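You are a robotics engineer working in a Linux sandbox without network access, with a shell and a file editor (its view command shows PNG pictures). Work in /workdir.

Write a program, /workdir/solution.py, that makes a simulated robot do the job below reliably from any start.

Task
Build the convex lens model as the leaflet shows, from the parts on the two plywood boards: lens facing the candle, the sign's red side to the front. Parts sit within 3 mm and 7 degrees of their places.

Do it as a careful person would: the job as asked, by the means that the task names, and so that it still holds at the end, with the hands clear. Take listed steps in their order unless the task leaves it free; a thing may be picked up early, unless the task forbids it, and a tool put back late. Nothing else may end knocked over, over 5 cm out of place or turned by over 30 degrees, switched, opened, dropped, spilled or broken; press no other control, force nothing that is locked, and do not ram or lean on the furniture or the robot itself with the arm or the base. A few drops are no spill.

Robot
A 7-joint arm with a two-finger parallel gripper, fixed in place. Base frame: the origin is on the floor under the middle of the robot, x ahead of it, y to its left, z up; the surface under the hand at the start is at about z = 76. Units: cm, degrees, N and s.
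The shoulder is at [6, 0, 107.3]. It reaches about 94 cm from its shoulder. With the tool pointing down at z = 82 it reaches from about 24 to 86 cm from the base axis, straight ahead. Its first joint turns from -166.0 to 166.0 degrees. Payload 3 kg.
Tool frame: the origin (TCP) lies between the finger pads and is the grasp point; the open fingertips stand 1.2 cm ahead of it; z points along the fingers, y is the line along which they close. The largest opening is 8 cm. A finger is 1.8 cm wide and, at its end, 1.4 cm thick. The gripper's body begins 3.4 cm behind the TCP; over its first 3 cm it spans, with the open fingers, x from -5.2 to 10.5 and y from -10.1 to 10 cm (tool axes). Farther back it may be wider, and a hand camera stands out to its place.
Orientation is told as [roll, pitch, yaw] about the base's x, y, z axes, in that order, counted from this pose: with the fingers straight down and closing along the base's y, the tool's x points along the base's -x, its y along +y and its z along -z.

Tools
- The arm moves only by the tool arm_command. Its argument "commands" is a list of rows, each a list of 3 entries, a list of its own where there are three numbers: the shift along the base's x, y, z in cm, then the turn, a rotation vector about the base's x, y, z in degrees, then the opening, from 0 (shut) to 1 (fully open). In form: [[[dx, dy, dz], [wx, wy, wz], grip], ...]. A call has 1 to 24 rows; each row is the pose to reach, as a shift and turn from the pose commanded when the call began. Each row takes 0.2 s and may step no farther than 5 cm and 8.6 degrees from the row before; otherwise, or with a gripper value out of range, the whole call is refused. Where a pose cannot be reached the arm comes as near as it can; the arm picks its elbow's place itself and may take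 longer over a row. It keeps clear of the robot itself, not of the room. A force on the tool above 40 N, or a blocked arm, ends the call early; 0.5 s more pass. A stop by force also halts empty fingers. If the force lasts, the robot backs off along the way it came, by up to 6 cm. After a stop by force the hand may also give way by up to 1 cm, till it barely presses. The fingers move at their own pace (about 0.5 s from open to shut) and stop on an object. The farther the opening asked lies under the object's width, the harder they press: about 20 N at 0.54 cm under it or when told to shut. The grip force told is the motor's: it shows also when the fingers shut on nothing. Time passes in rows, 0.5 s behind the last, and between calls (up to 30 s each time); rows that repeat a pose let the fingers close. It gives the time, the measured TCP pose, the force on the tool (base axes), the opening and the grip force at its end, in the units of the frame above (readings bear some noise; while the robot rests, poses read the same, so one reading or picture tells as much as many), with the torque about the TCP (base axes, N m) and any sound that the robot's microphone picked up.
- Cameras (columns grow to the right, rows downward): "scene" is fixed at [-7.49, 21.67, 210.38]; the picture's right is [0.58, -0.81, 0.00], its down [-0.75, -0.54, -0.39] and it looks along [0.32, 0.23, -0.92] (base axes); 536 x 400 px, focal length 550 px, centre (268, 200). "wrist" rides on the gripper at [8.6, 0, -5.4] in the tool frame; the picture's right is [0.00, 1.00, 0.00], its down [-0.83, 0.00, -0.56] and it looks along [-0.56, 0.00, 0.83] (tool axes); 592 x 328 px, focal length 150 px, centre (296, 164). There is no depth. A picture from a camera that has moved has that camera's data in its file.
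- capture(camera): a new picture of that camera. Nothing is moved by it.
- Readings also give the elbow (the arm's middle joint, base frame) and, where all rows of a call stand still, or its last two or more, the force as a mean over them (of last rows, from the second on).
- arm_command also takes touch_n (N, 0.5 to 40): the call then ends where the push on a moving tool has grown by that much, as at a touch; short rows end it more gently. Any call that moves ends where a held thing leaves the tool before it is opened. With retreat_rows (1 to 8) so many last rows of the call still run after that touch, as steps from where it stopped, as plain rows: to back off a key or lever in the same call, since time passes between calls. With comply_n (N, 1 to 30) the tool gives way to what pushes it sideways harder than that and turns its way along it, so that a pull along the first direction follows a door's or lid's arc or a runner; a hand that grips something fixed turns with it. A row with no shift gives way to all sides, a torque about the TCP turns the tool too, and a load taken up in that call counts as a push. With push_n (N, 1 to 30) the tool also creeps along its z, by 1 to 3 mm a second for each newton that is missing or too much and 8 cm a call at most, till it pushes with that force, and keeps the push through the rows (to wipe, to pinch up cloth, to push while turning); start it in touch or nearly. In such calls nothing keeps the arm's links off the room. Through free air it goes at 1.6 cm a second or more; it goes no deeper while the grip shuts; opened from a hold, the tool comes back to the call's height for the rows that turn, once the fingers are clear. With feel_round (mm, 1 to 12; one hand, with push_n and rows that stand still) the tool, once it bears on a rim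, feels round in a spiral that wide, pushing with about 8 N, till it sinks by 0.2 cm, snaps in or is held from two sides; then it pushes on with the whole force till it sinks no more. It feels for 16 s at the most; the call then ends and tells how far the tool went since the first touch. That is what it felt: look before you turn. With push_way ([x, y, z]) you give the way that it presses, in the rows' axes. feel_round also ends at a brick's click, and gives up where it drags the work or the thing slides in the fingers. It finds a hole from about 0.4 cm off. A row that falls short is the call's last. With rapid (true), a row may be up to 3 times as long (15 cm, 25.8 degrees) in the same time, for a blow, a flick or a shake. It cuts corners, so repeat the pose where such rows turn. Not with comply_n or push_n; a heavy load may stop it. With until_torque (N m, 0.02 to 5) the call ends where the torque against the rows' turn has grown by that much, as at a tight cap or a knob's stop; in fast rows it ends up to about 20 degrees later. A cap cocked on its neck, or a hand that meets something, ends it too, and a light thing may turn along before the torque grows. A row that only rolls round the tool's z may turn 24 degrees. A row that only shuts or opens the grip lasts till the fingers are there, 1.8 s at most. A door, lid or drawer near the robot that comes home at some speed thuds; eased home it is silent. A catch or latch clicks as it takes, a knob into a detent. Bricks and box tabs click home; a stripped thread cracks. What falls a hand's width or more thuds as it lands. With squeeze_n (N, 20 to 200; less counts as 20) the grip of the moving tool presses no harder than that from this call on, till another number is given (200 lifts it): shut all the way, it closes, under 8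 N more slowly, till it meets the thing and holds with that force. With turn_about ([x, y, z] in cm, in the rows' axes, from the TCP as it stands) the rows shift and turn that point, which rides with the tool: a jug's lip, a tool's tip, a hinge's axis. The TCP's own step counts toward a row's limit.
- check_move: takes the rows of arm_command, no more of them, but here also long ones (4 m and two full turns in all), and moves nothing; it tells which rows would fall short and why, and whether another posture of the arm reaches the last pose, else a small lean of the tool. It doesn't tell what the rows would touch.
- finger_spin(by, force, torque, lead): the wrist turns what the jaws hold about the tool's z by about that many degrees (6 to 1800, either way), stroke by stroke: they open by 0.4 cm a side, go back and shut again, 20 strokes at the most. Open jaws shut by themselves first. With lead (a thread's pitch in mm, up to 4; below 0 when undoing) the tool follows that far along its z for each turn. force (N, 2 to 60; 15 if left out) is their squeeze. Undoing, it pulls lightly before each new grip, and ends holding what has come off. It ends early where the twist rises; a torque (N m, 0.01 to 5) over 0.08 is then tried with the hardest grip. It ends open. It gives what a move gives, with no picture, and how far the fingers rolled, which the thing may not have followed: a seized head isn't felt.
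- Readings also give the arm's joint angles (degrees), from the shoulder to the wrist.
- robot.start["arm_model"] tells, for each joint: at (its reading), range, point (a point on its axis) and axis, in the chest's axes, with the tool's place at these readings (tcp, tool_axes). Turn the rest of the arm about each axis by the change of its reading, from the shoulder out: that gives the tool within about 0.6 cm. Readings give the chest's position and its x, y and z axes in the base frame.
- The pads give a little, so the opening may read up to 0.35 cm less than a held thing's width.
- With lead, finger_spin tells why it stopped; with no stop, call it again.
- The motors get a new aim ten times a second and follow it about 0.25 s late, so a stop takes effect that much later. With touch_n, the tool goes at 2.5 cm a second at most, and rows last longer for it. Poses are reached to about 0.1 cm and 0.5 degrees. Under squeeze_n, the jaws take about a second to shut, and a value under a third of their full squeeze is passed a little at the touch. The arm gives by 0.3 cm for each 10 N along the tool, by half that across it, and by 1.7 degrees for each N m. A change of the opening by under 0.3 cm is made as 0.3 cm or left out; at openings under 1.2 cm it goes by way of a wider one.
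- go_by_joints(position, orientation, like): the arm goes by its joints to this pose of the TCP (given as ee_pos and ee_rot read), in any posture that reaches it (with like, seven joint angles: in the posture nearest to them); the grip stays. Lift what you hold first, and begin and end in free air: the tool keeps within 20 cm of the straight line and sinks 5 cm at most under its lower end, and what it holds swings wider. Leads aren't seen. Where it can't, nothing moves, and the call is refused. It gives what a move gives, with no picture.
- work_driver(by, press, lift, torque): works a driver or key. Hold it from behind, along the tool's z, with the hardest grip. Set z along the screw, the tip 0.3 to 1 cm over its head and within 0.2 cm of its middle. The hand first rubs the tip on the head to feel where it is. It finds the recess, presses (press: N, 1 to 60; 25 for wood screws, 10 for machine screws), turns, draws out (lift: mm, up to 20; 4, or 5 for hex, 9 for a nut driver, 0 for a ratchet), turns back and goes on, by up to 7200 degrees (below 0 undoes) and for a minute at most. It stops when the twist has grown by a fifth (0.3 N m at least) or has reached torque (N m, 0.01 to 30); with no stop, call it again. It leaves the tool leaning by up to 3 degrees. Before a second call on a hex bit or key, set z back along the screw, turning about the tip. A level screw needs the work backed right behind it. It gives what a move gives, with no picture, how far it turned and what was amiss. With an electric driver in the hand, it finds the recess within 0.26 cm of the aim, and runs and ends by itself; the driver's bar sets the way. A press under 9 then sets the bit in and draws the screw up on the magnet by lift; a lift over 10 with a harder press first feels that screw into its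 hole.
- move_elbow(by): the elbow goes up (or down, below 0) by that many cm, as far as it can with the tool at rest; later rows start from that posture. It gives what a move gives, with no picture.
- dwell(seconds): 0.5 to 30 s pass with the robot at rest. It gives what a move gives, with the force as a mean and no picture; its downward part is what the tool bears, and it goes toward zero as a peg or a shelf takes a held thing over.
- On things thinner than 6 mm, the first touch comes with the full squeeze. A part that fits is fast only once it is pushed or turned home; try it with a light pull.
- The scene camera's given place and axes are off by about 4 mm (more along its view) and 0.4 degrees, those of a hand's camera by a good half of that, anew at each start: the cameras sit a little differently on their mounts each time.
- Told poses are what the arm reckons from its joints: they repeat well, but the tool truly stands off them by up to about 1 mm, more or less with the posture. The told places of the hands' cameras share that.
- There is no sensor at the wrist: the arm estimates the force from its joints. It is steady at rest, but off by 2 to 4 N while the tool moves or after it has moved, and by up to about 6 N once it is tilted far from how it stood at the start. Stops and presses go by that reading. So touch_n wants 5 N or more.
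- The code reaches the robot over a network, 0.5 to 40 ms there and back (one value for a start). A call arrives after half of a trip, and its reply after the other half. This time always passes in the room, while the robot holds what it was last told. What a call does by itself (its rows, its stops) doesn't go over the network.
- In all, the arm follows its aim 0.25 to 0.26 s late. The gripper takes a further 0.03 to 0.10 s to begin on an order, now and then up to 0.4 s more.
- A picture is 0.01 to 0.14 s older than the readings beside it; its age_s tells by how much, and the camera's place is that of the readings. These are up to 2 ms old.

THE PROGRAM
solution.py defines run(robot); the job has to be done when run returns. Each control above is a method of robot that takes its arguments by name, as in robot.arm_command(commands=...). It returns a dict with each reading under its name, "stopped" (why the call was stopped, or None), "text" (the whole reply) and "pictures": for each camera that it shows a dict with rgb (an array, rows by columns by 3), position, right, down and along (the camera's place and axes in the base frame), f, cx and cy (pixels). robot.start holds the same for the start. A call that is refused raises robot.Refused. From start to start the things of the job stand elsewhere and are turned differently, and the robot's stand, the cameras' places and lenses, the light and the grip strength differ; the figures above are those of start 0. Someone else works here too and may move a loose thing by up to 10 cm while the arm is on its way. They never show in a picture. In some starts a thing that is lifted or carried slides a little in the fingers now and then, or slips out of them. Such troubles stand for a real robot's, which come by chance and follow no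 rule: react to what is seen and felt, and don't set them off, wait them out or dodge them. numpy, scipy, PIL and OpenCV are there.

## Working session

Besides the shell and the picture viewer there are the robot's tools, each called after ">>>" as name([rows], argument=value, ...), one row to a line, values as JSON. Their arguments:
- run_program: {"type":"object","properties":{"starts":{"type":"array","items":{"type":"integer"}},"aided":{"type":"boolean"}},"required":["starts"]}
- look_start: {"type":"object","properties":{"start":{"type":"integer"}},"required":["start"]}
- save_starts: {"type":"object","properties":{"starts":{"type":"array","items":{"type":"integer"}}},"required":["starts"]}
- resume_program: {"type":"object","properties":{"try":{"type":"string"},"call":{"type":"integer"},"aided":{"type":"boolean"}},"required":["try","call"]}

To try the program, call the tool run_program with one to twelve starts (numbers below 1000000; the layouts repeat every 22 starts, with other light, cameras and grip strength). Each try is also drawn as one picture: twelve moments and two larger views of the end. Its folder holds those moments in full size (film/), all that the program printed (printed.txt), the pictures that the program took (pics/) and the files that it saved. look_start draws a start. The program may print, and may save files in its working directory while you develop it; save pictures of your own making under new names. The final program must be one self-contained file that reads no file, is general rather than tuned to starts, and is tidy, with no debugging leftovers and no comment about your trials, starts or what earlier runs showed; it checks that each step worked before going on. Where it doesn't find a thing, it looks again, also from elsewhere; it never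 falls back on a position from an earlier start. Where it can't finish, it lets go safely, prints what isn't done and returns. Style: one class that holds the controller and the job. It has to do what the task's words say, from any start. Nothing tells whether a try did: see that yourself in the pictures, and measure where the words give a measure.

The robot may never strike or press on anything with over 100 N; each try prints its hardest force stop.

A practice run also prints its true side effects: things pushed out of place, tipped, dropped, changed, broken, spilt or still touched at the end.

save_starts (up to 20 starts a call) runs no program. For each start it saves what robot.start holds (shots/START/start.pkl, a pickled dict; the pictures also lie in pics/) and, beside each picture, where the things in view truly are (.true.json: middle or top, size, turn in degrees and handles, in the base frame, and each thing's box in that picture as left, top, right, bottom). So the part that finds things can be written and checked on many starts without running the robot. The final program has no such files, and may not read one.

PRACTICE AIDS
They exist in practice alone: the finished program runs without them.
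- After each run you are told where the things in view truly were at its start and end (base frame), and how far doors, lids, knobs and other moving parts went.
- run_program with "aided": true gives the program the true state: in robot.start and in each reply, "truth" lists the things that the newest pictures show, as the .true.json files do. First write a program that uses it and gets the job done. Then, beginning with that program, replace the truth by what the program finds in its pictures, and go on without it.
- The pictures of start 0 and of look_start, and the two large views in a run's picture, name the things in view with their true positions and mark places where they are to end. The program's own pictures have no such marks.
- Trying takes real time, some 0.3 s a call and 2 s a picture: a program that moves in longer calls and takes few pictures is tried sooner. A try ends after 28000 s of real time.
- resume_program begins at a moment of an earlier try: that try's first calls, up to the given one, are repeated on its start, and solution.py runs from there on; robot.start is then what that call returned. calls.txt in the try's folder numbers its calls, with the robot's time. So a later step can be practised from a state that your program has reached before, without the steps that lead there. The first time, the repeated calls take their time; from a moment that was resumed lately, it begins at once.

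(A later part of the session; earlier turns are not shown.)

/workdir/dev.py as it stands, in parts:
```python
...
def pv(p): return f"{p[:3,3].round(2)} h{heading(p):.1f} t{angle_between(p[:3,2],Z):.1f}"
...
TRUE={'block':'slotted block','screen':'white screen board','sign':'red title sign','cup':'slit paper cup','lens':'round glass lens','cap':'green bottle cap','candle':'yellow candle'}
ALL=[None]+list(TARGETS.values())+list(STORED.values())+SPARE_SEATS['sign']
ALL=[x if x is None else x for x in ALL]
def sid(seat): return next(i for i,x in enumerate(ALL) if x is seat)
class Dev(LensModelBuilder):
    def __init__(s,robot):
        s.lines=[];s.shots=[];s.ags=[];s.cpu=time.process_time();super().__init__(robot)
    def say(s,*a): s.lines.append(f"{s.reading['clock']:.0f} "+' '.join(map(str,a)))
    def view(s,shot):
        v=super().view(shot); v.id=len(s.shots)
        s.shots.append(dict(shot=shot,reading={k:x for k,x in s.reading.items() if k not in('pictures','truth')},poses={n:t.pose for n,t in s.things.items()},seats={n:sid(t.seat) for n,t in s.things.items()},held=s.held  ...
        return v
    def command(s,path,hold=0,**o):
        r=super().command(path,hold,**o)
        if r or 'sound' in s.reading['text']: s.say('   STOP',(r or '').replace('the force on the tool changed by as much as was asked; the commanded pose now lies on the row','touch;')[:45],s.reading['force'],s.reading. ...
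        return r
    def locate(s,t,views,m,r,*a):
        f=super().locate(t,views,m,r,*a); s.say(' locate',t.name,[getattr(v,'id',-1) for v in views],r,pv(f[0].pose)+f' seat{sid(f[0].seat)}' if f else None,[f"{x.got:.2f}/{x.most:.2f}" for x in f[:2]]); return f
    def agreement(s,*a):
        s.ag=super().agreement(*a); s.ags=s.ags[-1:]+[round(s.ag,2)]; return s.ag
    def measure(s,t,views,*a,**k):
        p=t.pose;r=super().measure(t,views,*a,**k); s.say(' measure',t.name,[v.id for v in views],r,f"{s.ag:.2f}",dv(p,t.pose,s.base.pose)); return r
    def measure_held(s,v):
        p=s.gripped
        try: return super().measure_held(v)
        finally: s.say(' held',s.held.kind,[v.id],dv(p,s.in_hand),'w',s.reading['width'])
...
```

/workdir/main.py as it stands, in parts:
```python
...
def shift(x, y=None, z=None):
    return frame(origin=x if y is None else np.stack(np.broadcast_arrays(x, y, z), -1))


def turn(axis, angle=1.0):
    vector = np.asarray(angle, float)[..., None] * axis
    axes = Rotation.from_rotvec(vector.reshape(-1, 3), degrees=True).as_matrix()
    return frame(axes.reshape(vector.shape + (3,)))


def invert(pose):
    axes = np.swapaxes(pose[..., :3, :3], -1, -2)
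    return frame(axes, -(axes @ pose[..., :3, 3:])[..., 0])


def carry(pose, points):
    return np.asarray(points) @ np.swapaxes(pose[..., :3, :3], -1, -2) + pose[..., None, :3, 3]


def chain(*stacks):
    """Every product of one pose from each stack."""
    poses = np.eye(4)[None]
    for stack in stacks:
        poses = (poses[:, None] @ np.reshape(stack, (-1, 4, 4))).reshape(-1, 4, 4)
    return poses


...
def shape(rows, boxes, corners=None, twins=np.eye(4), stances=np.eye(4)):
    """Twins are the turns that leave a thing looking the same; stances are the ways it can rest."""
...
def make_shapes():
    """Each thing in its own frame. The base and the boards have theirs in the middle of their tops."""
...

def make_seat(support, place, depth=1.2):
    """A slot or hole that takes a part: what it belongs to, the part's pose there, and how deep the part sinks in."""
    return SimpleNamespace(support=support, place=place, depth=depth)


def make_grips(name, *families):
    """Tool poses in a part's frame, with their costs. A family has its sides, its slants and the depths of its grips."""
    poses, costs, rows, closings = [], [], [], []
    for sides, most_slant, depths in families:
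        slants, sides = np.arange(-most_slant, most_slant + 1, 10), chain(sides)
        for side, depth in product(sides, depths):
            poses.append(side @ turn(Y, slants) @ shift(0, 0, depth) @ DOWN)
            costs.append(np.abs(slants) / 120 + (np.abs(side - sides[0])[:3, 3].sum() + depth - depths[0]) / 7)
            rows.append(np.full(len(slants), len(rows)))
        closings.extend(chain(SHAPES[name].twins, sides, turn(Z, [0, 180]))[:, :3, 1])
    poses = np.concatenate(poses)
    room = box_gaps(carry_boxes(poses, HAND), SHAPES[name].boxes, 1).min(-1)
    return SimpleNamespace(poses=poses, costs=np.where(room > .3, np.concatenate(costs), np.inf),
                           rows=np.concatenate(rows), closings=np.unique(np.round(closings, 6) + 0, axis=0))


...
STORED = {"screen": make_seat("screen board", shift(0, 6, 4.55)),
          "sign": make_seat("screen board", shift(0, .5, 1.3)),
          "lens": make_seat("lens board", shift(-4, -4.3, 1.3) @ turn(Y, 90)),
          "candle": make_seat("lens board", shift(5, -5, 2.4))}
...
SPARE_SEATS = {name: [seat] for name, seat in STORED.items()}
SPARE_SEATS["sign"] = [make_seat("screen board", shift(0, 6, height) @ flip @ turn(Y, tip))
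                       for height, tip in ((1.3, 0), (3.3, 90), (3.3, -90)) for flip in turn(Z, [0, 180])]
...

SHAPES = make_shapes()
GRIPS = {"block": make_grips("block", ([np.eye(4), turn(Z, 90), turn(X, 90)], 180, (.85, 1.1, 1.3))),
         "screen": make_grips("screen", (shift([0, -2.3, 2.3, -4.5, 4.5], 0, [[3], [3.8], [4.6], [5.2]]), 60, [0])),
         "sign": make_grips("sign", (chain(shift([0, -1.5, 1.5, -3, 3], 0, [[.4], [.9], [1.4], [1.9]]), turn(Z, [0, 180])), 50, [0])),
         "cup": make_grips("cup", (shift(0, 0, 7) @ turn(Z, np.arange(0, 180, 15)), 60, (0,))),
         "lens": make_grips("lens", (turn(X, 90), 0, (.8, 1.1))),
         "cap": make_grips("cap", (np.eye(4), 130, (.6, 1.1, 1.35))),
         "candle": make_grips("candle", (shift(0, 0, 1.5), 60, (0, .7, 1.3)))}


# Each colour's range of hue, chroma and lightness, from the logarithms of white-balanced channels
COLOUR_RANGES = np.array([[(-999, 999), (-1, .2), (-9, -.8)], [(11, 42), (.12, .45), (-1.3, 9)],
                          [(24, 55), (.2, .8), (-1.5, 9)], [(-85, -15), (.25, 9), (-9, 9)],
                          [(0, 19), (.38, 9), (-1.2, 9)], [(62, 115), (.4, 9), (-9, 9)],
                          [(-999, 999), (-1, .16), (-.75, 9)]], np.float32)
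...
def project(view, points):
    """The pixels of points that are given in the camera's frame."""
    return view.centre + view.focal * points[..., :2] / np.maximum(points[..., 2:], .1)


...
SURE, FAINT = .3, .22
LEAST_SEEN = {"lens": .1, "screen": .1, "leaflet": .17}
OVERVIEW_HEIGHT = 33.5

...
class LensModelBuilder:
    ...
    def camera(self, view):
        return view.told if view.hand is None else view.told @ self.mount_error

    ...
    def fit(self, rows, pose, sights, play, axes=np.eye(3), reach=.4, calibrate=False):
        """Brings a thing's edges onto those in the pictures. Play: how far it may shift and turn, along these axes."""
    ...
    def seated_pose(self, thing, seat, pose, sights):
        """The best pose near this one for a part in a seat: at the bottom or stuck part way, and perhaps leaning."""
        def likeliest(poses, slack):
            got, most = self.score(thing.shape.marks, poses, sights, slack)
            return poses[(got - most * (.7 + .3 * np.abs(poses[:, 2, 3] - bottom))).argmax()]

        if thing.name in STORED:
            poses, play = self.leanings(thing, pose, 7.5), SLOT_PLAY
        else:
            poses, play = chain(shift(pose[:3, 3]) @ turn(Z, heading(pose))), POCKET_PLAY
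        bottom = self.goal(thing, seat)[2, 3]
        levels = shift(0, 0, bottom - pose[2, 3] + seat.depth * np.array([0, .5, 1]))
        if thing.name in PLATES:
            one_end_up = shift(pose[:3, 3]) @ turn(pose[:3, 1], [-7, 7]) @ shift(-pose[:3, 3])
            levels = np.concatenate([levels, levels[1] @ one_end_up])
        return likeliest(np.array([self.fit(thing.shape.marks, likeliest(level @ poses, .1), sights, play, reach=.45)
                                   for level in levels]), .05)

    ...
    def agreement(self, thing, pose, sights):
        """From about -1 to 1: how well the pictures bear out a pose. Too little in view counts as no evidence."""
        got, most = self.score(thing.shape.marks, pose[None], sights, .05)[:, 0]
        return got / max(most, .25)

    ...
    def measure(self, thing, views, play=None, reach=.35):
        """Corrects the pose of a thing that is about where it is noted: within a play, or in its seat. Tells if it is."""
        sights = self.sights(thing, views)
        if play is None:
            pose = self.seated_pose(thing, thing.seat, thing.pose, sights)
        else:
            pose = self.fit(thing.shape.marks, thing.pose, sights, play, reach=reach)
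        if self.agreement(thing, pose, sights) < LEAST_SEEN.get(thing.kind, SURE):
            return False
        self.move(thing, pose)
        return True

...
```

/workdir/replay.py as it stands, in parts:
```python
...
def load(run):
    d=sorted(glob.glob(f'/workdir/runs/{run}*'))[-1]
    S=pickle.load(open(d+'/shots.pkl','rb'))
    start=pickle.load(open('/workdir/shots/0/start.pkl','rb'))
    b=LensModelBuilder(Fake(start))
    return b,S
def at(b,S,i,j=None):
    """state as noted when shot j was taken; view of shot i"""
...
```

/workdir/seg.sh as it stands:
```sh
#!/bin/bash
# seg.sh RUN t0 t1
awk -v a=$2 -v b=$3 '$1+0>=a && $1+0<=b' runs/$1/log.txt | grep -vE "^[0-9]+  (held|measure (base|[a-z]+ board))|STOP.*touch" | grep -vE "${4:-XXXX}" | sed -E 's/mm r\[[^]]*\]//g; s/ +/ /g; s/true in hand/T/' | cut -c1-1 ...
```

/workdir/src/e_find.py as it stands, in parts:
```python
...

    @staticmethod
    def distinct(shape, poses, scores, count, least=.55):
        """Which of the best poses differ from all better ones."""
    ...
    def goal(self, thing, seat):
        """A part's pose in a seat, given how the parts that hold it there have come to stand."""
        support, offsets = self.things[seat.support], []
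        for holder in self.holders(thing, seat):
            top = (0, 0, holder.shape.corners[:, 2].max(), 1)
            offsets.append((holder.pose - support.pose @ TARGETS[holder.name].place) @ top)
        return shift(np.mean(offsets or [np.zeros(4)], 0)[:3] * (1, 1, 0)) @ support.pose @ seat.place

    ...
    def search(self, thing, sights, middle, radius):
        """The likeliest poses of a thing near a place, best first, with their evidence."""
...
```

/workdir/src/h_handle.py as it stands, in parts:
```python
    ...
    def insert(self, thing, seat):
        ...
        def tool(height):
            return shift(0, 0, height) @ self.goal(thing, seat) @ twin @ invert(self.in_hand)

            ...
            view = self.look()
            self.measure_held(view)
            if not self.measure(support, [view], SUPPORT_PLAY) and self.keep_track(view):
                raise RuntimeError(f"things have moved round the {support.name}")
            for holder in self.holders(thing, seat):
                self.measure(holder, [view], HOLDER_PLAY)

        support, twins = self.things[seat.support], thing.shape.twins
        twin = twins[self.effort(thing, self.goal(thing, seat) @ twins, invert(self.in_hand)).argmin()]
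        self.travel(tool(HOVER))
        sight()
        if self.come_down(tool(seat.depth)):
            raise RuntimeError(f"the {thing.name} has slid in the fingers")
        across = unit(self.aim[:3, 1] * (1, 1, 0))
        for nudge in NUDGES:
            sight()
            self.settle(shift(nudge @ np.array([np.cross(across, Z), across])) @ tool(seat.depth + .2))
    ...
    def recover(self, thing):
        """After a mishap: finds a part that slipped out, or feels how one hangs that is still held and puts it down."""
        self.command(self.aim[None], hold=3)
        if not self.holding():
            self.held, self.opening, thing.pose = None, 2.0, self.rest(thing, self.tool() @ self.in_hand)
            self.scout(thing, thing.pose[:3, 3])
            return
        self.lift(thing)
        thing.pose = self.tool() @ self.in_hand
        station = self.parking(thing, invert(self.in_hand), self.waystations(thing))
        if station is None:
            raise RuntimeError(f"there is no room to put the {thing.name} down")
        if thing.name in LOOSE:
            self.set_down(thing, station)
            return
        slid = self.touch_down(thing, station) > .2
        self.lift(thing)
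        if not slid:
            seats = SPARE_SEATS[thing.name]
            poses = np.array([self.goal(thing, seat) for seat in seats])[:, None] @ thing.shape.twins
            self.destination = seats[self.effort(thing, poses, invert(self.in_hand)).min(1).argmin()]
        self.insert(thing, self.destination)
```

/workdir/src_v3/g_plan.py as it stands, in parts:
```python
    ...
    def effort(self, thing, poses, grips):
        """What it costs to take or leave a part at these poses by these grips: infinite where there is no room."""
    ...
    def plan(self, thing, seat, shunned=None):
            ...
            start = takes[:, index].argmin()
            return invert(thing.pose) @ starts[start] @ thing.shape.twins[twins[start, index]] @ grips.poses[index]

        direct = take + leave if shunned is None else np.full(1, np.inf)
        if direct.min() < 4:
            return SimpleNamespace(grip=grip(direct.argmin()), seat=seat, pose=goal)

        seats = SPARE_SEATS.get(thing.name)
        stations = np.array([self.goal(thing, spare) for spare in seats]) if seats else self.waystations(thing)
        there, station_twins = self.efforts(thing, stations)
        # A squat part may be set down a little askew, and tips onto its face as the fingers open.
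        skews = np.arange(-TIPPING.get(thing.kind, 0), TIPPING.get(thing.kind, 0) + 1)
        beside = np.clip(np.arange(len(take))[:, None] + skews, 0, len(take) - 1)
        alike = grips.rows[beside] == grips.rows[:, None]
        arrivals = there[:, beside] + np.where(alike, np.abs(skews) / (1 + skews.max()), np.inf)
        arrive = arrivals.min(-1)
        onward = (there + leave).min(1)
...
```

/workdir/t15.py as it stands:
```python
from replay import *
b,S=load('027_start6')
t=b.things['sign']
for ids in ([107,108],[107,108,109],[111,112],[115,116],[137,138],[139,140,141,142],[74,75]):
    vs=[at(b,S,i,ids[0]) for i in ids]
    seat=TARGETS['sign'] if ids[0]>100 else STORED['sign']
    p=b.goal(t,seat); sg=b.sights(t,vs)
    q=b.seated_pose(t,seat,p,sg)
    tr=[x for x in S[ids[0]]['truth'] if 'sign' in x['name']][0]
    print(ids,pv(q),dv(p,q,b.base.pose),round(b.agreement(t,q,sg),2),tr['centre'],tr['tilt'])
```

```bash
cd /workdir; cat > ed.py <<'E'
def sub(f,a,b):
    f=f if '/' in f or f=='dev.py' else 'src/'+f
    s=open(f).read(); assert s.count(a)==1,(f,s.count(a),a); open(f,'w').write(s.replace(a,b))
def between(f,a,b,new):
    f=f if '/' in f or f=='dev.py' else 'src/'+f
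    s=open(f).read(); i=s.index(a); j=s.index(b,i) if b else len(s); open(f,'w').write(s[:i]+new+s[j:])
E
python3 - <<'E'
from ed import *
sub('e_find.py','''            one_end_up = shift(pose[:3, 3]) @ turn(pose[:3, 1], [-7, 7]) @ shift(-pose[:3, 3])
''','''            one_end_up = pose @ shift([0, 0, .6, -.6], 0, 0) @ turn(Y, [-7, 7, -7, 7]) @ invert(pose)
''')
sub('f_survey.py','''            pose = self.seated_pose(thing, thing.seat, thing.pose, sights)
        else:
            pose = self.fit(thing.shape.marks, thing.pose, sights, play, reach=reach)
        if self.agreement(thing, pose, sights) < LEAST_SEEN.get(thing.kind, SURE):
''','''            pose, least = self.seated_pose(thing, thing.seat, thing.pose, sights), LEAST_SEEN_SEATED
        else:
            pose, least = self.fit(thing.shape.marks, thing.pose, sights, play, reach=reach), LEAST_SEEN
        if self.agreement(thing, pose, sights) < least.get(thing.kind, SURE):
''')
sub('b_x.py','''OVERVIEW_HEIGHT''','''LEAST_SEEN_SEATED = {"block": .2, "sign": .45}
OVERVIEW_HEIGHT''')
between('b_shapes.py','def make_seat','def make_grips','''def make_seat(support, place, depth=1.2, fall=0.0):
    """A slot or hole: what it belongs to, a part's pose in it, how deep the part sinks in, and how far it may fall."""
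    return SimpleNamespace(support=support, place=place, depth=depth, fall=fall)


def fan(most):
    return np.arange(-most, most + 1, 10)


''')
sub('b_shapes.py','''    for sides, most_slant, depths in families:
        slants, sides = np.arange(-most_slant, most_slant + 1, 10), chain(sides)
''','''    for sides, slants, depths in families:
        sides = chain(sides)
''')
between('b_shapes.py','SHAPES = make_shapes()',None,'''SHAPES = make_shapes()
# The second families of the sign and the lens pinch them by their edges, for when they lie flat.
GRIPS = {"block": make_grips("block", ([np.eye(4), turn(Z, 90), turn(X, 90)], fan(180), (.85, 1.1, 1.3))),
         "screen": make_grips("screen", (shift([0, -2.3, 2.3, -4.5, 4.5], 0, [[3], [3.8], [4.6], [5.2]]), fan(60), [0])),
         "sign": make_grips("sign", (chain(shift([0, -1.5, 1.5, -3, 3], 0, [[.4], [.9], [1.4], [1.9]]), turn(Z, [0, 180])),
                                     fan(50), [0]),
                            (chain(turn(X, [90, -90]), shift([0, -2, 2], 0, 1.46)), [-40, -30, 30, 40], [0])),
         "cup": make_grips("cup", (shift(0, 0, 7) @ turn(Z, np.arange(0, 180, 15)), fan(60), [0])),
         "lens": make_grips("lens", (turn(X, 90), [0], (.8, 1.1)), (shift(0, 0, 1.21), [30, 40], [0])),
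         "cap": make_grips("cap", (np.eye(4), fan(130), (.6, 1.1, 1.35))),
         "candle": make_grips("candle", (shift(0, 0, 1.5), fan(60), (0, .7, 1.15)))}


''')
sub('b_shapes.py','''SPARE_SEATS["sign"] =''','''SPARE_SEATS["lens"] = [make_seat("lens board", STORED["lens"].place, fall=.4)]
SPARE_SEATS["sign"] =''')
E
./build.sh; python3 t15.py; python3 -c "
from main import *
for k,g in GRIPS.items(): print(k,len(g.poses),np.isfinite(g.costs).sum(),len(g.closings))
print(GRIPS['lens'].poses.round(2)[:,:3],GRIPS['lens'].costs)"
```

```text
[107, 108] [35.21 56.27 80.4 ] h162.6 t7.7 d[ 7.1 -0.3  5.5]mm r[ 0.5 -7.5  0.6] 0.68 [35.1, 56.2, 80.4] 8
[107, 108, 109] [35.23 56.26 80.41] h162.5 t7.7 d[ 7.  -0.2  5.6]mm r[ 0.3 -7.4  0.5] 0.72 [35.1, 56.2, 80.4] 8
[111, 112] [35.14 56.34 80.44] h162.5 t7.9 d[ 8.1 -0.8  5.5]mm r[-0.4 -7.9  0.5] 0.73 [35.1, 56.2, 80.4] 8
[115, 116] [35.25 56.27 80.43] h162.6 t7.8 d[ 6.8 -0.4  5.5]mm r[ 0.5 -7.8  0.5] 0.66 [35.1, 56.2, 80.4] 8
[137, 138] [35.83 55.9  80.42] h162.7 t7.8 d[-0.7 -0.2  5.5]mm r[0.3 7.6 0.3] 0.73 [35.7, 55.9, 80.3] 7
[139, 140, 141, 142] [35.89 55.93 80.42] h162.0 t7.9 d[-1.1 -1.   5.6]mm r[-0.   7.7 -0.3] 0.7 [35.7, 55.9, 80.3] 7
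[74, 75] [16.58 77.04 78.91] h-45.1 t1.0 d[-1.2 -0.8  0.1]mm r[ 1.2 -0.1 -0.1] 0.61 [16.4, 77.0, 78.9] 0
block 333 333 6
screen 260 139 2
sign 464 334 4
cup 156 156 24
lens 4 4 26
cap 81 81 24
candle 39 39 24
[[[-1.    0.    0.    0.  ]
  [ 0.    0.    1.   -0.8 ]
  [-0.    1.   -0.    0.  ]]

 [[-1.    0.    0.    0.  ]
  [ 0.    0.    1.   -1.1 ]
  [-0.    1.   -0.    0.  ]]

 [[-0.87  0.   -0.5   0.  ]
  [ 0.    1.    0.    0.  ]
  [ 0.5   0.   -0.87  1.21]]

 [[-0.77  0.   -0.64  0.  ]
  [ 0.    1.    0.    0.  ]
  [ 0.64  0.   -0.77  1.21]]] [0.         0.04285714 0.25       0.33333333]
```

```bash
cd /workdir; python3 - <<'E'
from replay import *
b,S=load('027_start6')
ims=[S[i]['shot']['rgb'][:,:,::-1] for i in (137,138,74,142)]
cv2.imwrite('v/a.png',np.vstack([np.hstack(ims[:2]),np.hstack(ims[2:])]))
E
```

```text
(no output)
```

View /workdir/v/a.png

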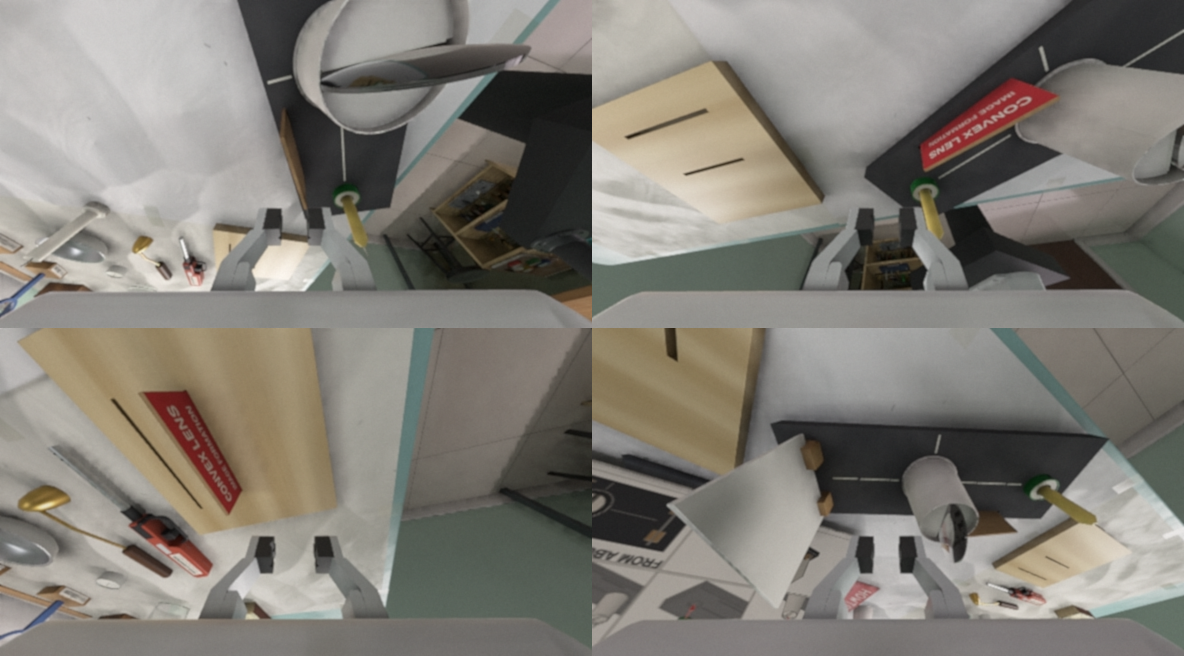

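```bash
cd /workdir; python3 - <<'E'
from ed import *
sub('b_shapes.py','(shift(0, 0, 1.21), [30, 40], [0])','(shift(0, 0, 1.21), [-40, -30, 30, 40], [0])')
sub('b_shapes.py','STORED["lens"].place, fall=.4)','STORED["lens"].place, .8, .4)')
sub('b_shapes.py','"""A slot or hole: what it belongs to, a part\'s pose in it, how deep the part sinks in, and how far it may fall."""','"""A slot or hole: what it belongs to, a part\'s pose in it, how deep the part is put in and how far it then falls."""')
sub('e_find.py','''    @staticmethod
    def foot(''','''    def parting(self, thing, seat):
        """The pose in which a part is let go in a seat."""
        return shift(0, 0, seat.fall) @ self.goal(thing, seat)

    @staticmethod
    def foot(''')
sub('g_plan.py','np.array([self.goal(thing, spare) for spare in seats])','np.array([self.parting(thing, spare) for spare in seats])')
sub('h_handle.py','return shift(0, 0, height) @ self.goal(thing, seat) @ twin','return shift(0, 0, height) @ self.parting(thing, seat) @ twin')
sub('h_handle.py','twins[self.effort(thing, self.goal(thing, seat) @ twins','twins[self.effort(thing, self.parting(thing, seat) @ twins')
sub('h_handle.py','np.array([self.goal(thing, seat) for seat in seats])','np.array([self.parting(thing, seat) for seat in seats])')
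sub('dev.py',"+SPARE_SEATS['sign']\n","+SPARE_SEATS['sign']+SPARE_SEATS['lens']\n")
sub('dev.py',"super().__init__(robot)\n","""super().__init__(robot)
        import os,json,re
        m=re.search(r'start(\\d+)',os.getcwd()); s.hook=json.load(open('/workdir/hooks.json')).get(m.group(1),{}) if m else {}
    def follow(s,path):
        d=s.hook.get('drop',{})
        if s.held and s.held.name in d:
            f=d.pop(s.held.name); super().follow(path[:max(int(f*len(path)),1)])
            r=s.robot.arm_command(commands=[[[0,0,0],[0,0,0],min(1,(s.reading['width']+1.5)/8)]]*5)
            s.say('DROPPED',s.held.name,pv(s.tool()@s.in_hand)); raise RuntimeError('emulated drop')
        return super().follow(path)
    def lift(s,t):
        super().lift(t); d=s.hook.get('slide',{})
        if t.name in d: s.gripped=s.in_hand=shift(d.pop(t.name)*s.tool()[2,:3])@s.in_hand; s.say('SLIDE',t.name)
    def scout(s,t,p):
        try: return super().scout(t,p)
        finally:
            tr=[x for sh in s.shots[-2:] for x in sh.get('truth') or [] if x['name']==TRUE.get(t.kind)]
            s.say('SCOUT',t.name,pv(t.pose),'true',[(x['centre'],x['yaw'],x['tilt']) for x in tr[:1]])
""")
E
./build.sh; cat > hooks.json <<'E'
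{"2":{"drop":{"lens":0.1},"slide":{"sign":0.6}},"5":{"drop":{"candle":0.5,"cup":0.5}},"8":{"drop":{"lens":0.6,"cap":0.5}},"11":{"drop":{"candle":0.05,"cup":0.9},"slide":{"lens":1.1}}}
E
python3 t11.py 027_start7 027_start10
```

```text
027_start7 screen ([0.0, -0.0, 3.0], 1, '') lens ([1.0, -0.5, -0.0], 30, '') candle ([0.0, 0.0, 1.5], 0, '') sign ([-0.0, -0.0, 0.9], 2, '') 
027_start10 screen ([4.5, -0.9, 3.0], 39, '') lens ([0.8, -0.8, 0.0], 45, '') candle ([0.0, -0.0, 1.5], 1, '') sign ([-0.0, -0.3, 0.9], 10, '') 
```

>>> run_program(starts=[2,5,8,11], aided=true)

```text
start 2: the program ran to its end; ended at 1078 s after 468 calls; force stops 0; side effects: none; picture: runs/028_start2/film.png
truly, at the start (base frame, cm): lens model base middle [35.9, 62.4, 77.8], turned -42.0 degrees; slotted block middle [-3.4, 82.9, 77.2], turned -105.0 degrees; slotted block middle [8.8, 72.5, 79.2], turned -45.0 degrees; white screen board middle [14.4, 83.0, 82.1], turned -45.0 degrees; red title sign middle [10.6, 79.2, 78.9], turned -45.0 degrees; slit paper cup middle [58.2, 44.0, 81.4], turned 40.0 degrees; round glass lens middle [51.5, 39.0, 78.9], turned -140.0 degrees; green bottle cap middle [51.2, 32.7, 78.5], turned 170.0 degrees; yellow candle middle [56.9, 31.7, 80.0], turned 130.0 degrees
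truly, at the end (base frame, cm): lens model base middle [35.9, 62.4, 77.8], turned -42.0 degrees; slotted block middle [22.6, 70.0, 79.1], turned 139.0 degrees; slotted block middle [27.1, 75.0, 79.1], turned -42.0 degrees; white screen board middle [25.1, 72.5, 84.8], turned 48.0 degrees; red title sign middle [10.6, 79.2, 78.9], turned -45.0 degrees; slit paper cup middle [35.6, 62.7, 82.2], turned 48.0 degrees; round glass lens middle [51.5, 39.0, 78.9], turned -140.0 degrees; green bottle cap middle [51.2, 32.7, 78.5], turned 170.0 degrees; yellow candle middle [56.9, 31.7, 80.0], turned 130.0 degrees
truly, parts that move: lighter trigger slides from 0 (shut) to 8 (open) mm: -0 at the start, -0 to -0 on the way, -0 at the end; matchbox tray slides from 0 (shut) to 98 (open) mm: 0 at the start, 0 to 0 on the way, 0 at the end
Not in place: lens, cap, candle, sign

start 5: the program ran to its end; ended at 1742 s after 556 calls; force stops 0; side effects: lm cup is still touched; picture: runs/028_start5/film.png
truly, at the start (base frame, cm): lens model base middle [29.9, 62.5, 77.8], turned -48.0 degrees; slotted block middle [-6.2, 76.0, 79.2], turned -4.0 degrees; slotted block middle [6.1, 72.8, 79.2], turned -166.0 degrees; white screen board middle [6.5, 84.0, 82.1], turned -40.0 degrees; red title sign middle [3.0, 79.9, 78.9], turned -40.0 degrees; slit paper cup middle [56.5, 32.9, 81.4], turned -38.0 degrees; round glass lens middle [42.4, 30.8, 78.9], turned -140.0 degrees; green bottle cap middle [37.9, 32.2, 78.5], turned 5.0 degrees; yellow candle middle [47.6, 23.5, 80.0], turned 130.0 degrees; lens parts board middle [48.3, 30.5, 76.8], turned -50.0 degrees
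truly, at the end (base frame, cm): lens model base middle [29.9, 62.5, 77.8], turned -48.0 degrees; slotted block middle [21.9, 76.7, 79.8], turned 133.0 degrees; white screen board middle [15.5, 78.7, 78.8], turned -138.0 degrees; red title sign middle [3.0, 79.9, 78.9], turned -40.0 degrees; slit paper cup middle [13.5, 48.2, 107.9], turned 128.0 degrees; round glass lens middle [42.4, 30.8, 78.9], turned -140.0 degrees; green bottle cap middle [37.9, 32.2, 78.5], turned 5.0 degrees; yellow candle middle [47.6, 23.5, 80.0], turned 130.0 degrees
truly, parts that move: lighter trigger slides from 0 (shut) to 8 (open) mm: -0 at the start, -0 to -0 on the way, -0 at the end; matchbox tray slides from 0 (shut) to 98 (open) mm: 0 at the start, 0 to 0 on the way, 0 at the end
Not in place: cup, lens, cap, candle, sign

start 8: the program ran to its end; ended at 931 s after 404 calls; force stops 0; side effects: none; picture: runs/028_start8/film.png
truly, at the start (base frame, cm): lens model base middle [38.4, 48.2, 77.8], turned -34.0 degrees; slotted block middle [4.3, 64.0, 79.2], turned -44.0 degrees; slotted block middle [10.0, 52.3, 77.2], turned -110.0 degrees; white screen board middle [9.9, 69.7, 82.1], turned -44.0 degrees; red title sign middle [6.2, 65.9, 78.9], turned -44.0 degrees; slit paper cup middle [59.5, 27.1, 81.4], turned -10.0 degrees; round glass lens middle [51.4, 21.3, 78.9], turned -145.0 degrees; green bottle cap middle [61.0, 16.9, 78.5], turned 125.0 degrees; yellow candle middle [56.1, 13.5, 80.0], turned 125.0 degrees; screen parts board middle [5.9, 65.5, 76.8], turned -44.0 degrees
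truly, at the end (base frame, cm): lens model base middle [38.4, 48.2, 77.8], turned -34.0 degrees; slotted block middle [24.1, 53.7, 79.1], turned -33.0 degrees; slotted block middle [27.9, 59.4, 79.1], turned -33.0 degrees; white screen board middle [26.0, 56.6, 84.8], turned -123.0 degrees; red title sign middle [6.2, 65.9, 78.9], turned -44.0 degrees; slit paper cup middle [38.0, 48.5, 82.2], turned 56.0 degrees; round glass lens middle [41.9, 35.0, 76.4], turned -21.0 degrees; green bottle cap middle [61.0, 16.9, 78.5], turned 125.0 degrees; yellow candle middle [56.1, 13.5, 80.0], turned 125.0 degrees
truly, parts that move: lighter trigger slides from 0 (shut) to 8 (open) mm: -0 at the start, -0 to -0 on the way, -0 at the end; matchbox tray slides from 0 (shut) to 98 (open) mm: 0 at the start, 0 to 0 on the way, 0 at the end
Not in place: lens, cap, candle, sign

start 11: the program ran to its end; ended at 814 s after 354 calls; force stops 0; side effects: none; picture: runs/028_start11/film.png
truly, at the start (base frame, cm): lens model base middle [32.4, 49.2, 77.8], turned -52.0 degrees; slotted block middle [18.8, 68.2, 79.2], turned -25.0 degrees; slotted block middle [2.3, 75.7, 79.2], turned -27.0 degrees; white screen board middle [14.3, 76.3, 82.1], turned -41.0 degrees; red title sign middle [10.8, 72.3, 78.9], turned -41.0 degrees; slit paper cup middle [63.1, 30.6, 80.8], turned -159.0 degrees; round glass lens middle [48.2, 24.7, 78.9], turned -144.0 degrees; green bottle cap middle [55.7, 21.2, 78.5], turned 43.0 degrees; yellow candle middle [52.9, 17.0, 80.0], turned 126.0 degrees; lens parts board middle [54.0, 24.0, 76.8], turned -54.0 degrees; lens model leaflet middle [66.6, 55.4, 90.8], turned -47.0 degrees
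truly, at the end (base frame, cm): lens model base middle [32.4, 49.2, 77.8], turned -52.0 degrees; slotted block middle [20.6, 58.9, 79.1], turned 129.0 degrees; slotted block middle [25.9, 63.1, 79.1], turned -52.0 degrees; white screen board middle [23.3, 60.9, 84.8], turned 38.0 degrees; red title sign middle [32.5, 41.0, 79.8], turned -52.0 degrees; slit paper cup middle [32.0, 49.6, 82.2], turned -142.0 degrees; round glass lens middle [31.9, 49.6, 86.7], turned -142.0 degrees; green bottle cap middle [40.9, 38.0, 78.7], turned 179.0 degrees; yellow candle middle [40.9, 38.0, 81.7], turned 33.0 degrees
truly, parts that move: lighter trigger slides from 0 (shut) to 8 (open) mm: -0 at the start, -0 to -0 on the way, -0 at the end; matchbox tray slides from 0 (shut) to 98 (open) mm: 0 at the start, 0 to 0 on the way, 0 at the end
The model is built.
```

```bash
cd /workdir; for s in 2 8; do echo == $s; t=$(grep DROPPED runs/028_start$s/log.txt | head -1 | cut -d' ' -f1); ./seg.sh 028_start$s $((t-25)) $((t+110)) | head -32; done
```

```text
== 2
524 measure lens [66, 67] True 0.69 d[-0.2 1. 0.1]
524 PLAN lens [51.56 38.96 78.99] h-50.0 t90.1 tool tilt 30.0 grip [ 1. -0.6 0. ] station None
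529 measure lens [68] True 0.64 d[-0.9 0.1 0. ]
533 measure lens [68, 69] True 0.77 d[ 0.1 0. -0. ]
541 T [-0.09 0.11 1.09] noted [-0.02 0. 1.09]
541 picked w 0.62 32.8
543 DROPPED lens [51.52 39.05 86.42] h129.6 t89.6
543 TROUBLE emulated drop
554 locate lens [71, 72] 28 [51.57 45.27 80.04] h6.7 t75.5 seat0 ['2.29/2.63', '2.23/2.59']
554 SCOUT lens [51.57 45.27 80.04] h6.7 t75.5 true [([51.5, 39.0, 78.9], -140.0, 90)]
558 locate lens [73] 12 [40.5 51.38 80.66] h-13.3 t62.3 seat0 ['1.30/1.38', '1.24/1.39']
563 locate lens [73, 74] 2.5 [41.56 47.62 80.84] h54.8 t69.8 seat0 ['1.21/1.85', '1.02/2.33']
568 locate lens [73, 74, 75] 2.5 [41.15 50.71 80.66] h-20.3 t63.6 seat0 ['1.99/4.67', '1.42/3.96']
568 PLAN lens [41.15 50.71 80.66] h47.4 t63.6 tool tilt 26.0 grip [ 1.1 -0. 0. ] station None
574 measure lens [76] True 1.00 d[-0. 0.3 -0. ]
578 measure lens [76, 77] True 0.89 d[-0.2 0.5 -0. ]
587 picked w 2.0 0.0
587 TROUBLE the fingers didn't close on the lens as they should
589 locate lens [78] 12 [35.58 52.83 80.86] h66.3 t76.5 seat0 ['1.16/1.30', '1.15/1.28']
594 locate lens [78, 79] 2.5 None []
594 locate lens [79] 12 [39.77 51.78 80.75] h-23.3 t67.1 seat0 ['1.50/1.59', '1.33/1.48']
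599 locate screen board [80] 12 None []
599 locate lens [79, 80] 2.5 [40.01 51.39 80.46] h-28.9 t67.1 seat0 ['1.00/3.19', '0.89/3.11']
599 locate lens [80] 12 [31.75 57.63 78.56] h46.8 t90.0 seat0 ['1.16/1.31', '1.12/1.35']
606 measure screen [80, 81] True 0.84 d[-7.2 -0.7 -0.2]
606 locate lens [80, 81] 2.5 None []
606 locate lens [81] 12 [34.75 56.3 80.8 ] h-18.7 t68.7 seat0 ['1.40/1.56', '1.39/1.54']
611 measure screen [81, 82] True 0.93 d[ 1.4 -0.1 0.3]
611 locate lens [81, 82] 2.5 [34.85 56.49 80.24] h-28.6 t58.2 seat0 ['1.30/2.77', '1.25/2.76']
616 measure screen [81, 82, 83] True 0.83 d[2. 0.6 0. ]
616 locate lens [81, 82, 83] 2.5 None []
616 locate lens [83] 12 [29.91 57.95 80.85] h-4.7 t75.8 seat0 ['1.19/1.30', '1.07/1.19']
== 8
460 measure lens [60, 61] True 0.64 d[-0.1 0.1 0. ]
460 PLAN lens [51.48 21.17 78.92] h124.2 t89.7 tool tilt 45.0 grip [ 0.8 -0.8 0. ] station None
463 measure lens [62] True 0.72 d[-0.4 0.2 -0. ]
468 measure lens [62, 63] True 0.72 d[-0.2 0.5 0. ]
475 T [-0. 0.06 1.11] noted [-0.01 0. 1.1 ]
475 picked w 0.6 31.8
478 DROPPED lens [46.96 35.27 94.22] h-137.1 t88.5
478 TROUBLE emulated drop
489 locate lens [65, 66] 28 [27.98 47.18 80.78] h132.6 t84.4 seat0 ['1.51/1.71', '1.50/1.57']
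489 SCOUT lens [27.98 47.18 80.78] h132.6 t84.4 true [([41.9, 35.0, 76.4], -21.0, 4)]
496 locate lens [67] 12 [25.67 49.51 80.87] h-67.4 t94.5 seat0 ['1.20/1.40', '0.44/0.59']
506 measure screen [67, 68] True 0.79 d[ 0.4 0.7 -0.1]
506 locate lens [67, 68] 2.5 None []
506 locate lens [68] 12 [22.31 50.08 80.58] h41.2 t61.5 seat0 ['1.40/1.50', '1.37/1.44']
518 measure screen [68, 69] True 0.79 d[ 0.1 -0.3 -0. ]
518 locate lens [68, 69] 2.5 [25.98 47.67 80.46] h18.8 t61.5 seat0 ['1.32/1.66', '0.82/2.23']
518 PLAN lens none
518 PLAN lens none
518 TROUBLE no grip takes the lens to its place
523 locate lens [70] 12 [25.78 49.25 80.89] h-123.6 t90.0 seat0 ['1.20/1.36', '1.12/1.43']
533 measure screen [70, 71] True 0.74 d[-0. -0.1 -0. ]
533 locate lens [70, 71] 2.5 None []
533 locate lens [71] 12 [22.19 50.49 78.3 ] h75.3 t65.7 seat0 ['1.41/1.48', '1.27/1.34']
545 measure screen [71, 72] True 0.71 d[-0.1 0.2 0. ]
545 locate lens [71, 72] 2.5 [23.72 49.43 78.34] h86.5 t65.7 seat0 ['0.88/2.14', '0.79/2.80']
545 locate lens [72] 12 [16.5 60.99 78.2 ] h132.2 t60.5 seat0 ['1.32/1.44', '1.31/1.42']
551 measure screen [72, 73] True 0.67 d[ 0.9 -0.1 0. ]
551 locate lens [72, 73] 2.5 None []
551 locate lens [73] 12 [23.52 61.8 77.78] h-30.6 t136.4 seat0 ['1.46/1.54', '1.40/1.48']
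557 measure screen [73, 74] True 0.49 d[ 3.9 0.4 -0.1]
557 locate lens [73, 74] 2.5 [25.22 61.87 78.54] h24.8 t95.4 seat0 ['0.83/2.45', '0.67/3.08']
563 measure screen [73, 74, 75] True 0.75 d[-4.5 -0.6 0.3]
```

```bash
cd /workdir; grep -E "DROPPED|SCOUT|TROUBLE|PLAN|INSPECT|SLIDE|sag" runs/028_start5/log.txt | cut -c1-170 | tail -42; echo; grep -E "DROPPED|SCOUT|TROUBLE|PLAN|SLIDE|sag" runs/028_start11/log.txt | cut -c1-170 | tail -16
```

```text
332 INSPECT screen False [0.41 2.5 ] [-0.36  0.19 -0.01]
332 INSPECT first block True [0.06 0.94] [ 0.05 -0.04  0.  ]
332 INSPECT second block True [0.04 0.28] [0.04 0.01 0.  ]
332 PLAN screen [19.93 74.12 84.73] h-138.1 t2.5 tool tilt 2.0 grip [ 0. -0.  3.] station None
380 INSPECT screen False [0.27 1.96] [-0.27 -0.03  0.  ]
380 INSPECT first block True [0.03 1.04] [-0.03 -0.01  0.  ]
380 INSPECT second block True [0.02 0.47] [ 0.   -0.02  0.  ]
380 PLAN screen [19.82 73.91 84.78] h-139.2 t1.6 tool tilt 2.0 grip [ 0. -0.  3.] station None
434 INSPECT screen False [0.28 0.79] [-0.09  0.26  0.01]
434 INSPECT first block True [0.01 0.6 ] [0.   0.01 0.  ]
434 INSPECT second block True [0.07 0.36] [-0.   -0.06  0.  ]
434 PLAN screen [20.17 73.94 84.76] h42.4 t0.4 tool tilt 0.0 grip [0. 0. 3.] station None
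492 INSPECT screen True [0.11 2.45] [ 0.1   0.05 -0.01]
505 PLAN cup [56.52 32.93 77.68] h141.6 t0.0 tool tilt 0.0 grip [-0.  0.  7.] station None
526 DROPPED cup [45.87 49.8  82.51] h-178.7 t0.2
526 TROUBLE emulated drop
535 SCOUT cup [53.94 50.75 79.54] h22.1 t97.0 true [([55.6, 47.5, 79.0], -155.0, 97)]
572 PLAN cup [53.83 50.79 79.57] h23.2 t96.9 tool tilt 16.0 grip [0.4 1.2 0.2] station [36.56 58.98 81.81] h23.1 t97.0
594 TROUBLE the fingers didn't close on the cup as they should
616 PLAN cup [52.05 49.68 79.53] h47.3 t97.0 tool tilt 18.0 grip [-1.1  0.7  0.1] station [54.58 29.25 81.11] h6.9 t97.0
641 TROUBLE the fingers didn't close on the cup as they should
665 PLAN cup [52.32 49.59 79.51] h40.6 t96.9 tool tilt 18.0 grip [-0.3  1.3  0.1] station [33.58 56.31 81.81] h60.0 t97.0
688 TROUBLE the fingers didn't close on the cup as they should
713 PLAN cup [52.51 49.46 79.52] h31.5 t96.9 tool tilt 16.0 grip [0.6 1.1 0.2] station [ 3.42 71.87 81.08] h-66.9 t97.0
731 TROUBLE the fingers didn't get round the cup
842 SCOUT cup [52.52 49.48 79.5 ] h31.4 t96.9 true [([29.7, 74.4, 91.9], -78.0, 83)]
842 TROUBLE the cup wasn't found
968 SCOUT cup [52.52 49.48 79.5 ] h31.4 t96.9 true [([29.8, 74.4, 91.9], -78.0, 83)]
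968 TROUBLE the cup wasn't found
1095 SCOUT cup [52.52 49.48 79.5 ] h31.4 t96.9 true [([29.8, 74.4, 91.8], -78.0, 84)]
1095 TROUBLE the cup wasn't found
1219 SCOUT cup [52.52 49.48 79.5 ] h31.4 t96.9 true [([29.8, 74.4, 91.8], -78.0, 84)]
1219 TROUBLE the cup wasn't found
1345 SCOUT cup [52.52 49.48 79.5 ] h31.4 t96.9 true [([29.7, 74.5, 91.7], -78.0, 85)]
1345 TROUBLE the cup wasn't found
1472 SCOUT cup [52.52 49.48 79.5 ] h31.4 t96.9 true [([29.8, 74.4, 91.7], -79.0, 85)]
1472 TROUBLE the cup wasn't found
1597 SCOUT cup [52.52 49.48 79.5 ] h31.4 t96.9 true [([29.7, 74.4, 91.6], -79.0, 85)]
1597 TROUBLE the cup wasn't found
1724 SCOUT cup [52.52 49.48 79.5 ] h31.4 t96.9 true [([29.8, 74.4, 91.6], -79.0, 86)]
1724 TROUBLE the cup wasn't found
1724 TROUBLE the cup couldn't be set in its place

343 DROPPED cup [35.17 48.61 82.99] h36.2 t2.0
343 TROUBLE emulated drop
354 SCOUT cup [34.86 48.81 79.36] h37.1 t13.9 true [([35.9, 48.6, 82.9], -143.0, 13)]
381 SCOUT cup [35.58 47.73 79.23] h36.5 t10.1 true [([35.9, 48.6, 82.9], -143.0, 13)]
415 PLAN cup [34.96 48.89 79.32] h36.6 t13.0 tool tilt 13.0 grip [-0. -0.  7.] station None
466 PLAN lens [48.05 24.75 78.99] h127.0 t88.8 tool tilt 30.0 grip [ 1.  -0.5  0. ] station None
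485 SLIDE lens
485 TROUBLE no clear way was found
502  sag 1.07
552 PLAN cap [55.63 21.28 78.55] h-175.5 t0.0 tool tilt 0.0 grip [ 0.  -0.   1.3] station None
608 PLAN candle [52.84 17.11 80.1 ] h-154.0 t0.1 tool tilt 0.0 grip [-0.   0.   1.5] station None
632 DROPPED candle [52.62 17.31 86.33] h-150.3 t0.5
632 TROUBLE emulated drop
645 SCOUT candle [53.66 13.8  78.32] h-75.9 t90.0 true [([53.7, 13.7, 78.2], -169.0, 90)]
672 PLAN candle [53.67 13.79 78.35] h101.6 t90.0 tool tilt 33.0 grip [ 1.  -0.3  2.1] station None
740 PLAN sign [10.69 72.41 78.98] h-41.9 t0.5 tool tilt 1.0 grip [-0.   0.   0.4] station None
```

```bash
cd /workdir; cat > t16.py <<'E'
from replay import *
ims=[]
for run,ids in eval(sys.argv[1]):
    b,S=load(run)
    ims+=[S[i]['shot']['rgb'][:,:,::-1] for i in ids]
ims+=[ims[0]*0]*(len(ims)%2)
cv2.imwrite('v/a.png',np.vstack([np.hstack(ims[i:i+2]) for i in range(0,len(ims),2)]))
E
./seg.sh 028_start5 526 745 "screen" | head -50; python3 t16.py "[('028_start8',[65,66])]"
```

```text
526 DROPPED cup [45.87 49.8 82.51] h-178.7 t0.2
526 TROUBLE emulated drop
535 locate cup [71, 72] 28 [53.94 50.75 79.54] h22.1 t97.0 seat0 ['0.34/0.48', '0.34/0.48']
535 SCOUT cup [53.94 50.75 79.54] h22.1 t97.0 true [([55.6, 47.5, 79.0], -155.0, 97)]
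551 locate cup [73] 12 [53.86 50.77 79.54] h119.4 t97.0 seat0 ['0.21/0.28', '0.21/0.28']
561 locate cup [73, 74] 2.5 [53.8 50.77 79.59] h23.6 t96.9 seat0 ['0.43/0.63', '0.43/0.64']
565 locate cup [73, 74, 75] 2.5 [53.81 50.78 79.59] h30.3 t96.9 seat0 ['0.62/1.17', '0.55/1.09']
572 locate cup [73, 74, 75, 76] 2.5 [53.83 50.79 79.57] h23.2 t96.9 seat0 ['0.80/1.74', '0.70/1.76']
572 PLAN cup [53.83 50.79 79.57] h23.2 t96.9 tool tilt 16.0 grip [0.4 1.2 0.2] station [36.56 58.98 81.81] h23.1 t97.0
580 measure cup [77] True 0.90 d[ 0.1 0.1 -0.1]
585 measure cup [77, 78] True 0.34 d[ 0.1 0.1 -0.1]
594 picked w 6.54 0.0
594 TROUBLE the fingers didn't close on the cup as they should
596 locate cup [79] 12 [52.07 49.72 79.49] h45.9 t97.0 seat0 ['0.23/0.28', '0.22/0.28']
603 locate cup [79, 80] 2.5 [52.04 49.69 79.53] h47.6 t97.0 seat0 ['0.41/0.65', '0.41/0.65']
607 locate cup [79, 80, 81] 2.5 [52.06 49.68 79.52] h47.3 t97.0 seat0 ['0.62/1.16', '0.61/1.11']
616 locate cup [79, 80, 81, 82] 2.5 [52.05 49.68 79.53] h47.3 t97.0 seat0 ['0.76/1.48', '0.74/1.43']
616 PLAN cup [52.05 49.68 79.53] h47.3 t97.0 tool tilt 18.0 grip [-1.1 0.7 0.1] station [54.58 29.25 81.11] h6.9 t97.0
628 measure cup [83] True 0.86 d[-0.3 0.3 -0.2]
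633 measure cup [83, 84] True 0.76 d[-0.2 0.4 -0.2]
641 picked w 6.86 0.1
641 TROUBLE the fingers didn't close on the cup as they should
644 locate cup [85] 12 [52.34 49.64 79.48] h39.5 t97.0 seat0 ['0.24/0.28', '0.24/0.28']
651 locate cup [85, 86] 2.5 [52.3 49.61 79.54] h40.9 t97.0 seat0 ['0.43/0.65', '0.42/0.65']
656 locate cup [85, 86, 87] 2.5 [52.32 49.59 79.53] h40.7 t97.0 seat0 ['0.66/1.15', '0.65/1.16']
665 locate cup [85, 86, 87, 88] 2.5 [52.32 49.59 79.51] h40.6 t96.9 seat0 ['0.83/1.51', '0.82/1.52']
665 PLAN cup [52.32 49.59 79.51] h40.6 t96.9 tool tilt 18.0 grip [-0.3 1.3 0.1] station [33.58 56.31 81.81] h60.0 t97.0
675 measure cup [89] True 0.85 d[-0.4 -0. -0.2]
680 measure cup [89, 90] True 0.74 d[-0.3 0.5 -0.3]
688 picked w 6.86 0.0
688 TROUBLE the fingers didn't close on the cup as they should
691 locate cup [91] 12 [52.53 49.47 79.47] h37.3 t97.0 seat0 ['0.24/0.28', '0.24/0.28']
698 locate cup [91, 92] 2.5 [52.5 49.47 79.52] h39.0 t97.0 seat0 ['0.37/0.64', '0.37/0.65']
704 locate cup [91, 92, 93] 2.5 [52.51 49.46 79.52] h38.8 t97.0 seat0 ['0.58/1.15', '0.57/1.02']
713 locate cup [91, 92, 93, 94] 2.5 [52.51 49.46 79.52] h31.5 t96.9 seat0 ['0.77/1.39', '0.76/1.39']
713 PLAN cup [52.51 49.46 79.52] h31.5 t96.9 tool tilt 16.0 grip [0.6 1.1 0.2] station [ 3.42 71.87 81.08] h-66.9 t97.0
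724 measure cup [95] True 0.81 d[-0.1 0.2 -0.1]
731 picked w 6.61 1.6
731 TROUBLE the fingers didn't get round the cup
733 locate cup [96] 12 None []
745 locate cup [97, 98] 28 None []
```

View /workdir/v/a.png

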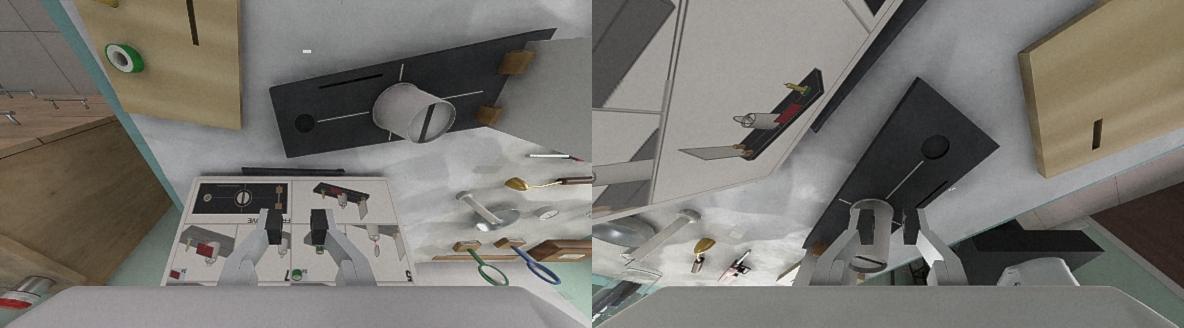

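```bash
cd /workdir; cat > t17.py <<'E'
from replay import *
b,S=load(sys.argv[1]); ims=[]
for i,s in enumerate(S):
    tr=[x for x in s.get('truth') or [] if x['name']=='round glass lens' and x['tilt']<45]
    if not tr: continue
    v=at(b,S,i); c=carry(invert(b.camera(v)),[tr[0]['centre']]); p=project(v,c)[0].astype(int)
    r=int(4*150/c[0,2])
    if c[0,2]<3 or not(r<p[0]<592-r and r<p[1]<290-r): continue
    im=v.rgb[p[1]-r:p[1]+r,p[0]-r:p[0]+r,::-1].astype(float); m=np.median(im)
    im=cv2.resize(np.clip(128+3*(im-m),0,255).astype(np.uint8),(200,200),interpolation=cv2.INTER_CUBIC)
    cv2.putText(im,f"{i} {np.linalg.norm(c):.0f}",(2,12),0,.45,(0,0,255)); ims.append(im)
ims=ims[:12]; ims+=[ims[0]*0]*(-len(ims)%6)
cv2.imwrite('v/a.png',np.vstack([np.hstack(ims[i:i+6]) for i in range(0,len(ims),6)]))
E
python3 t17.py 028_start8
```

```text
(no output)
```

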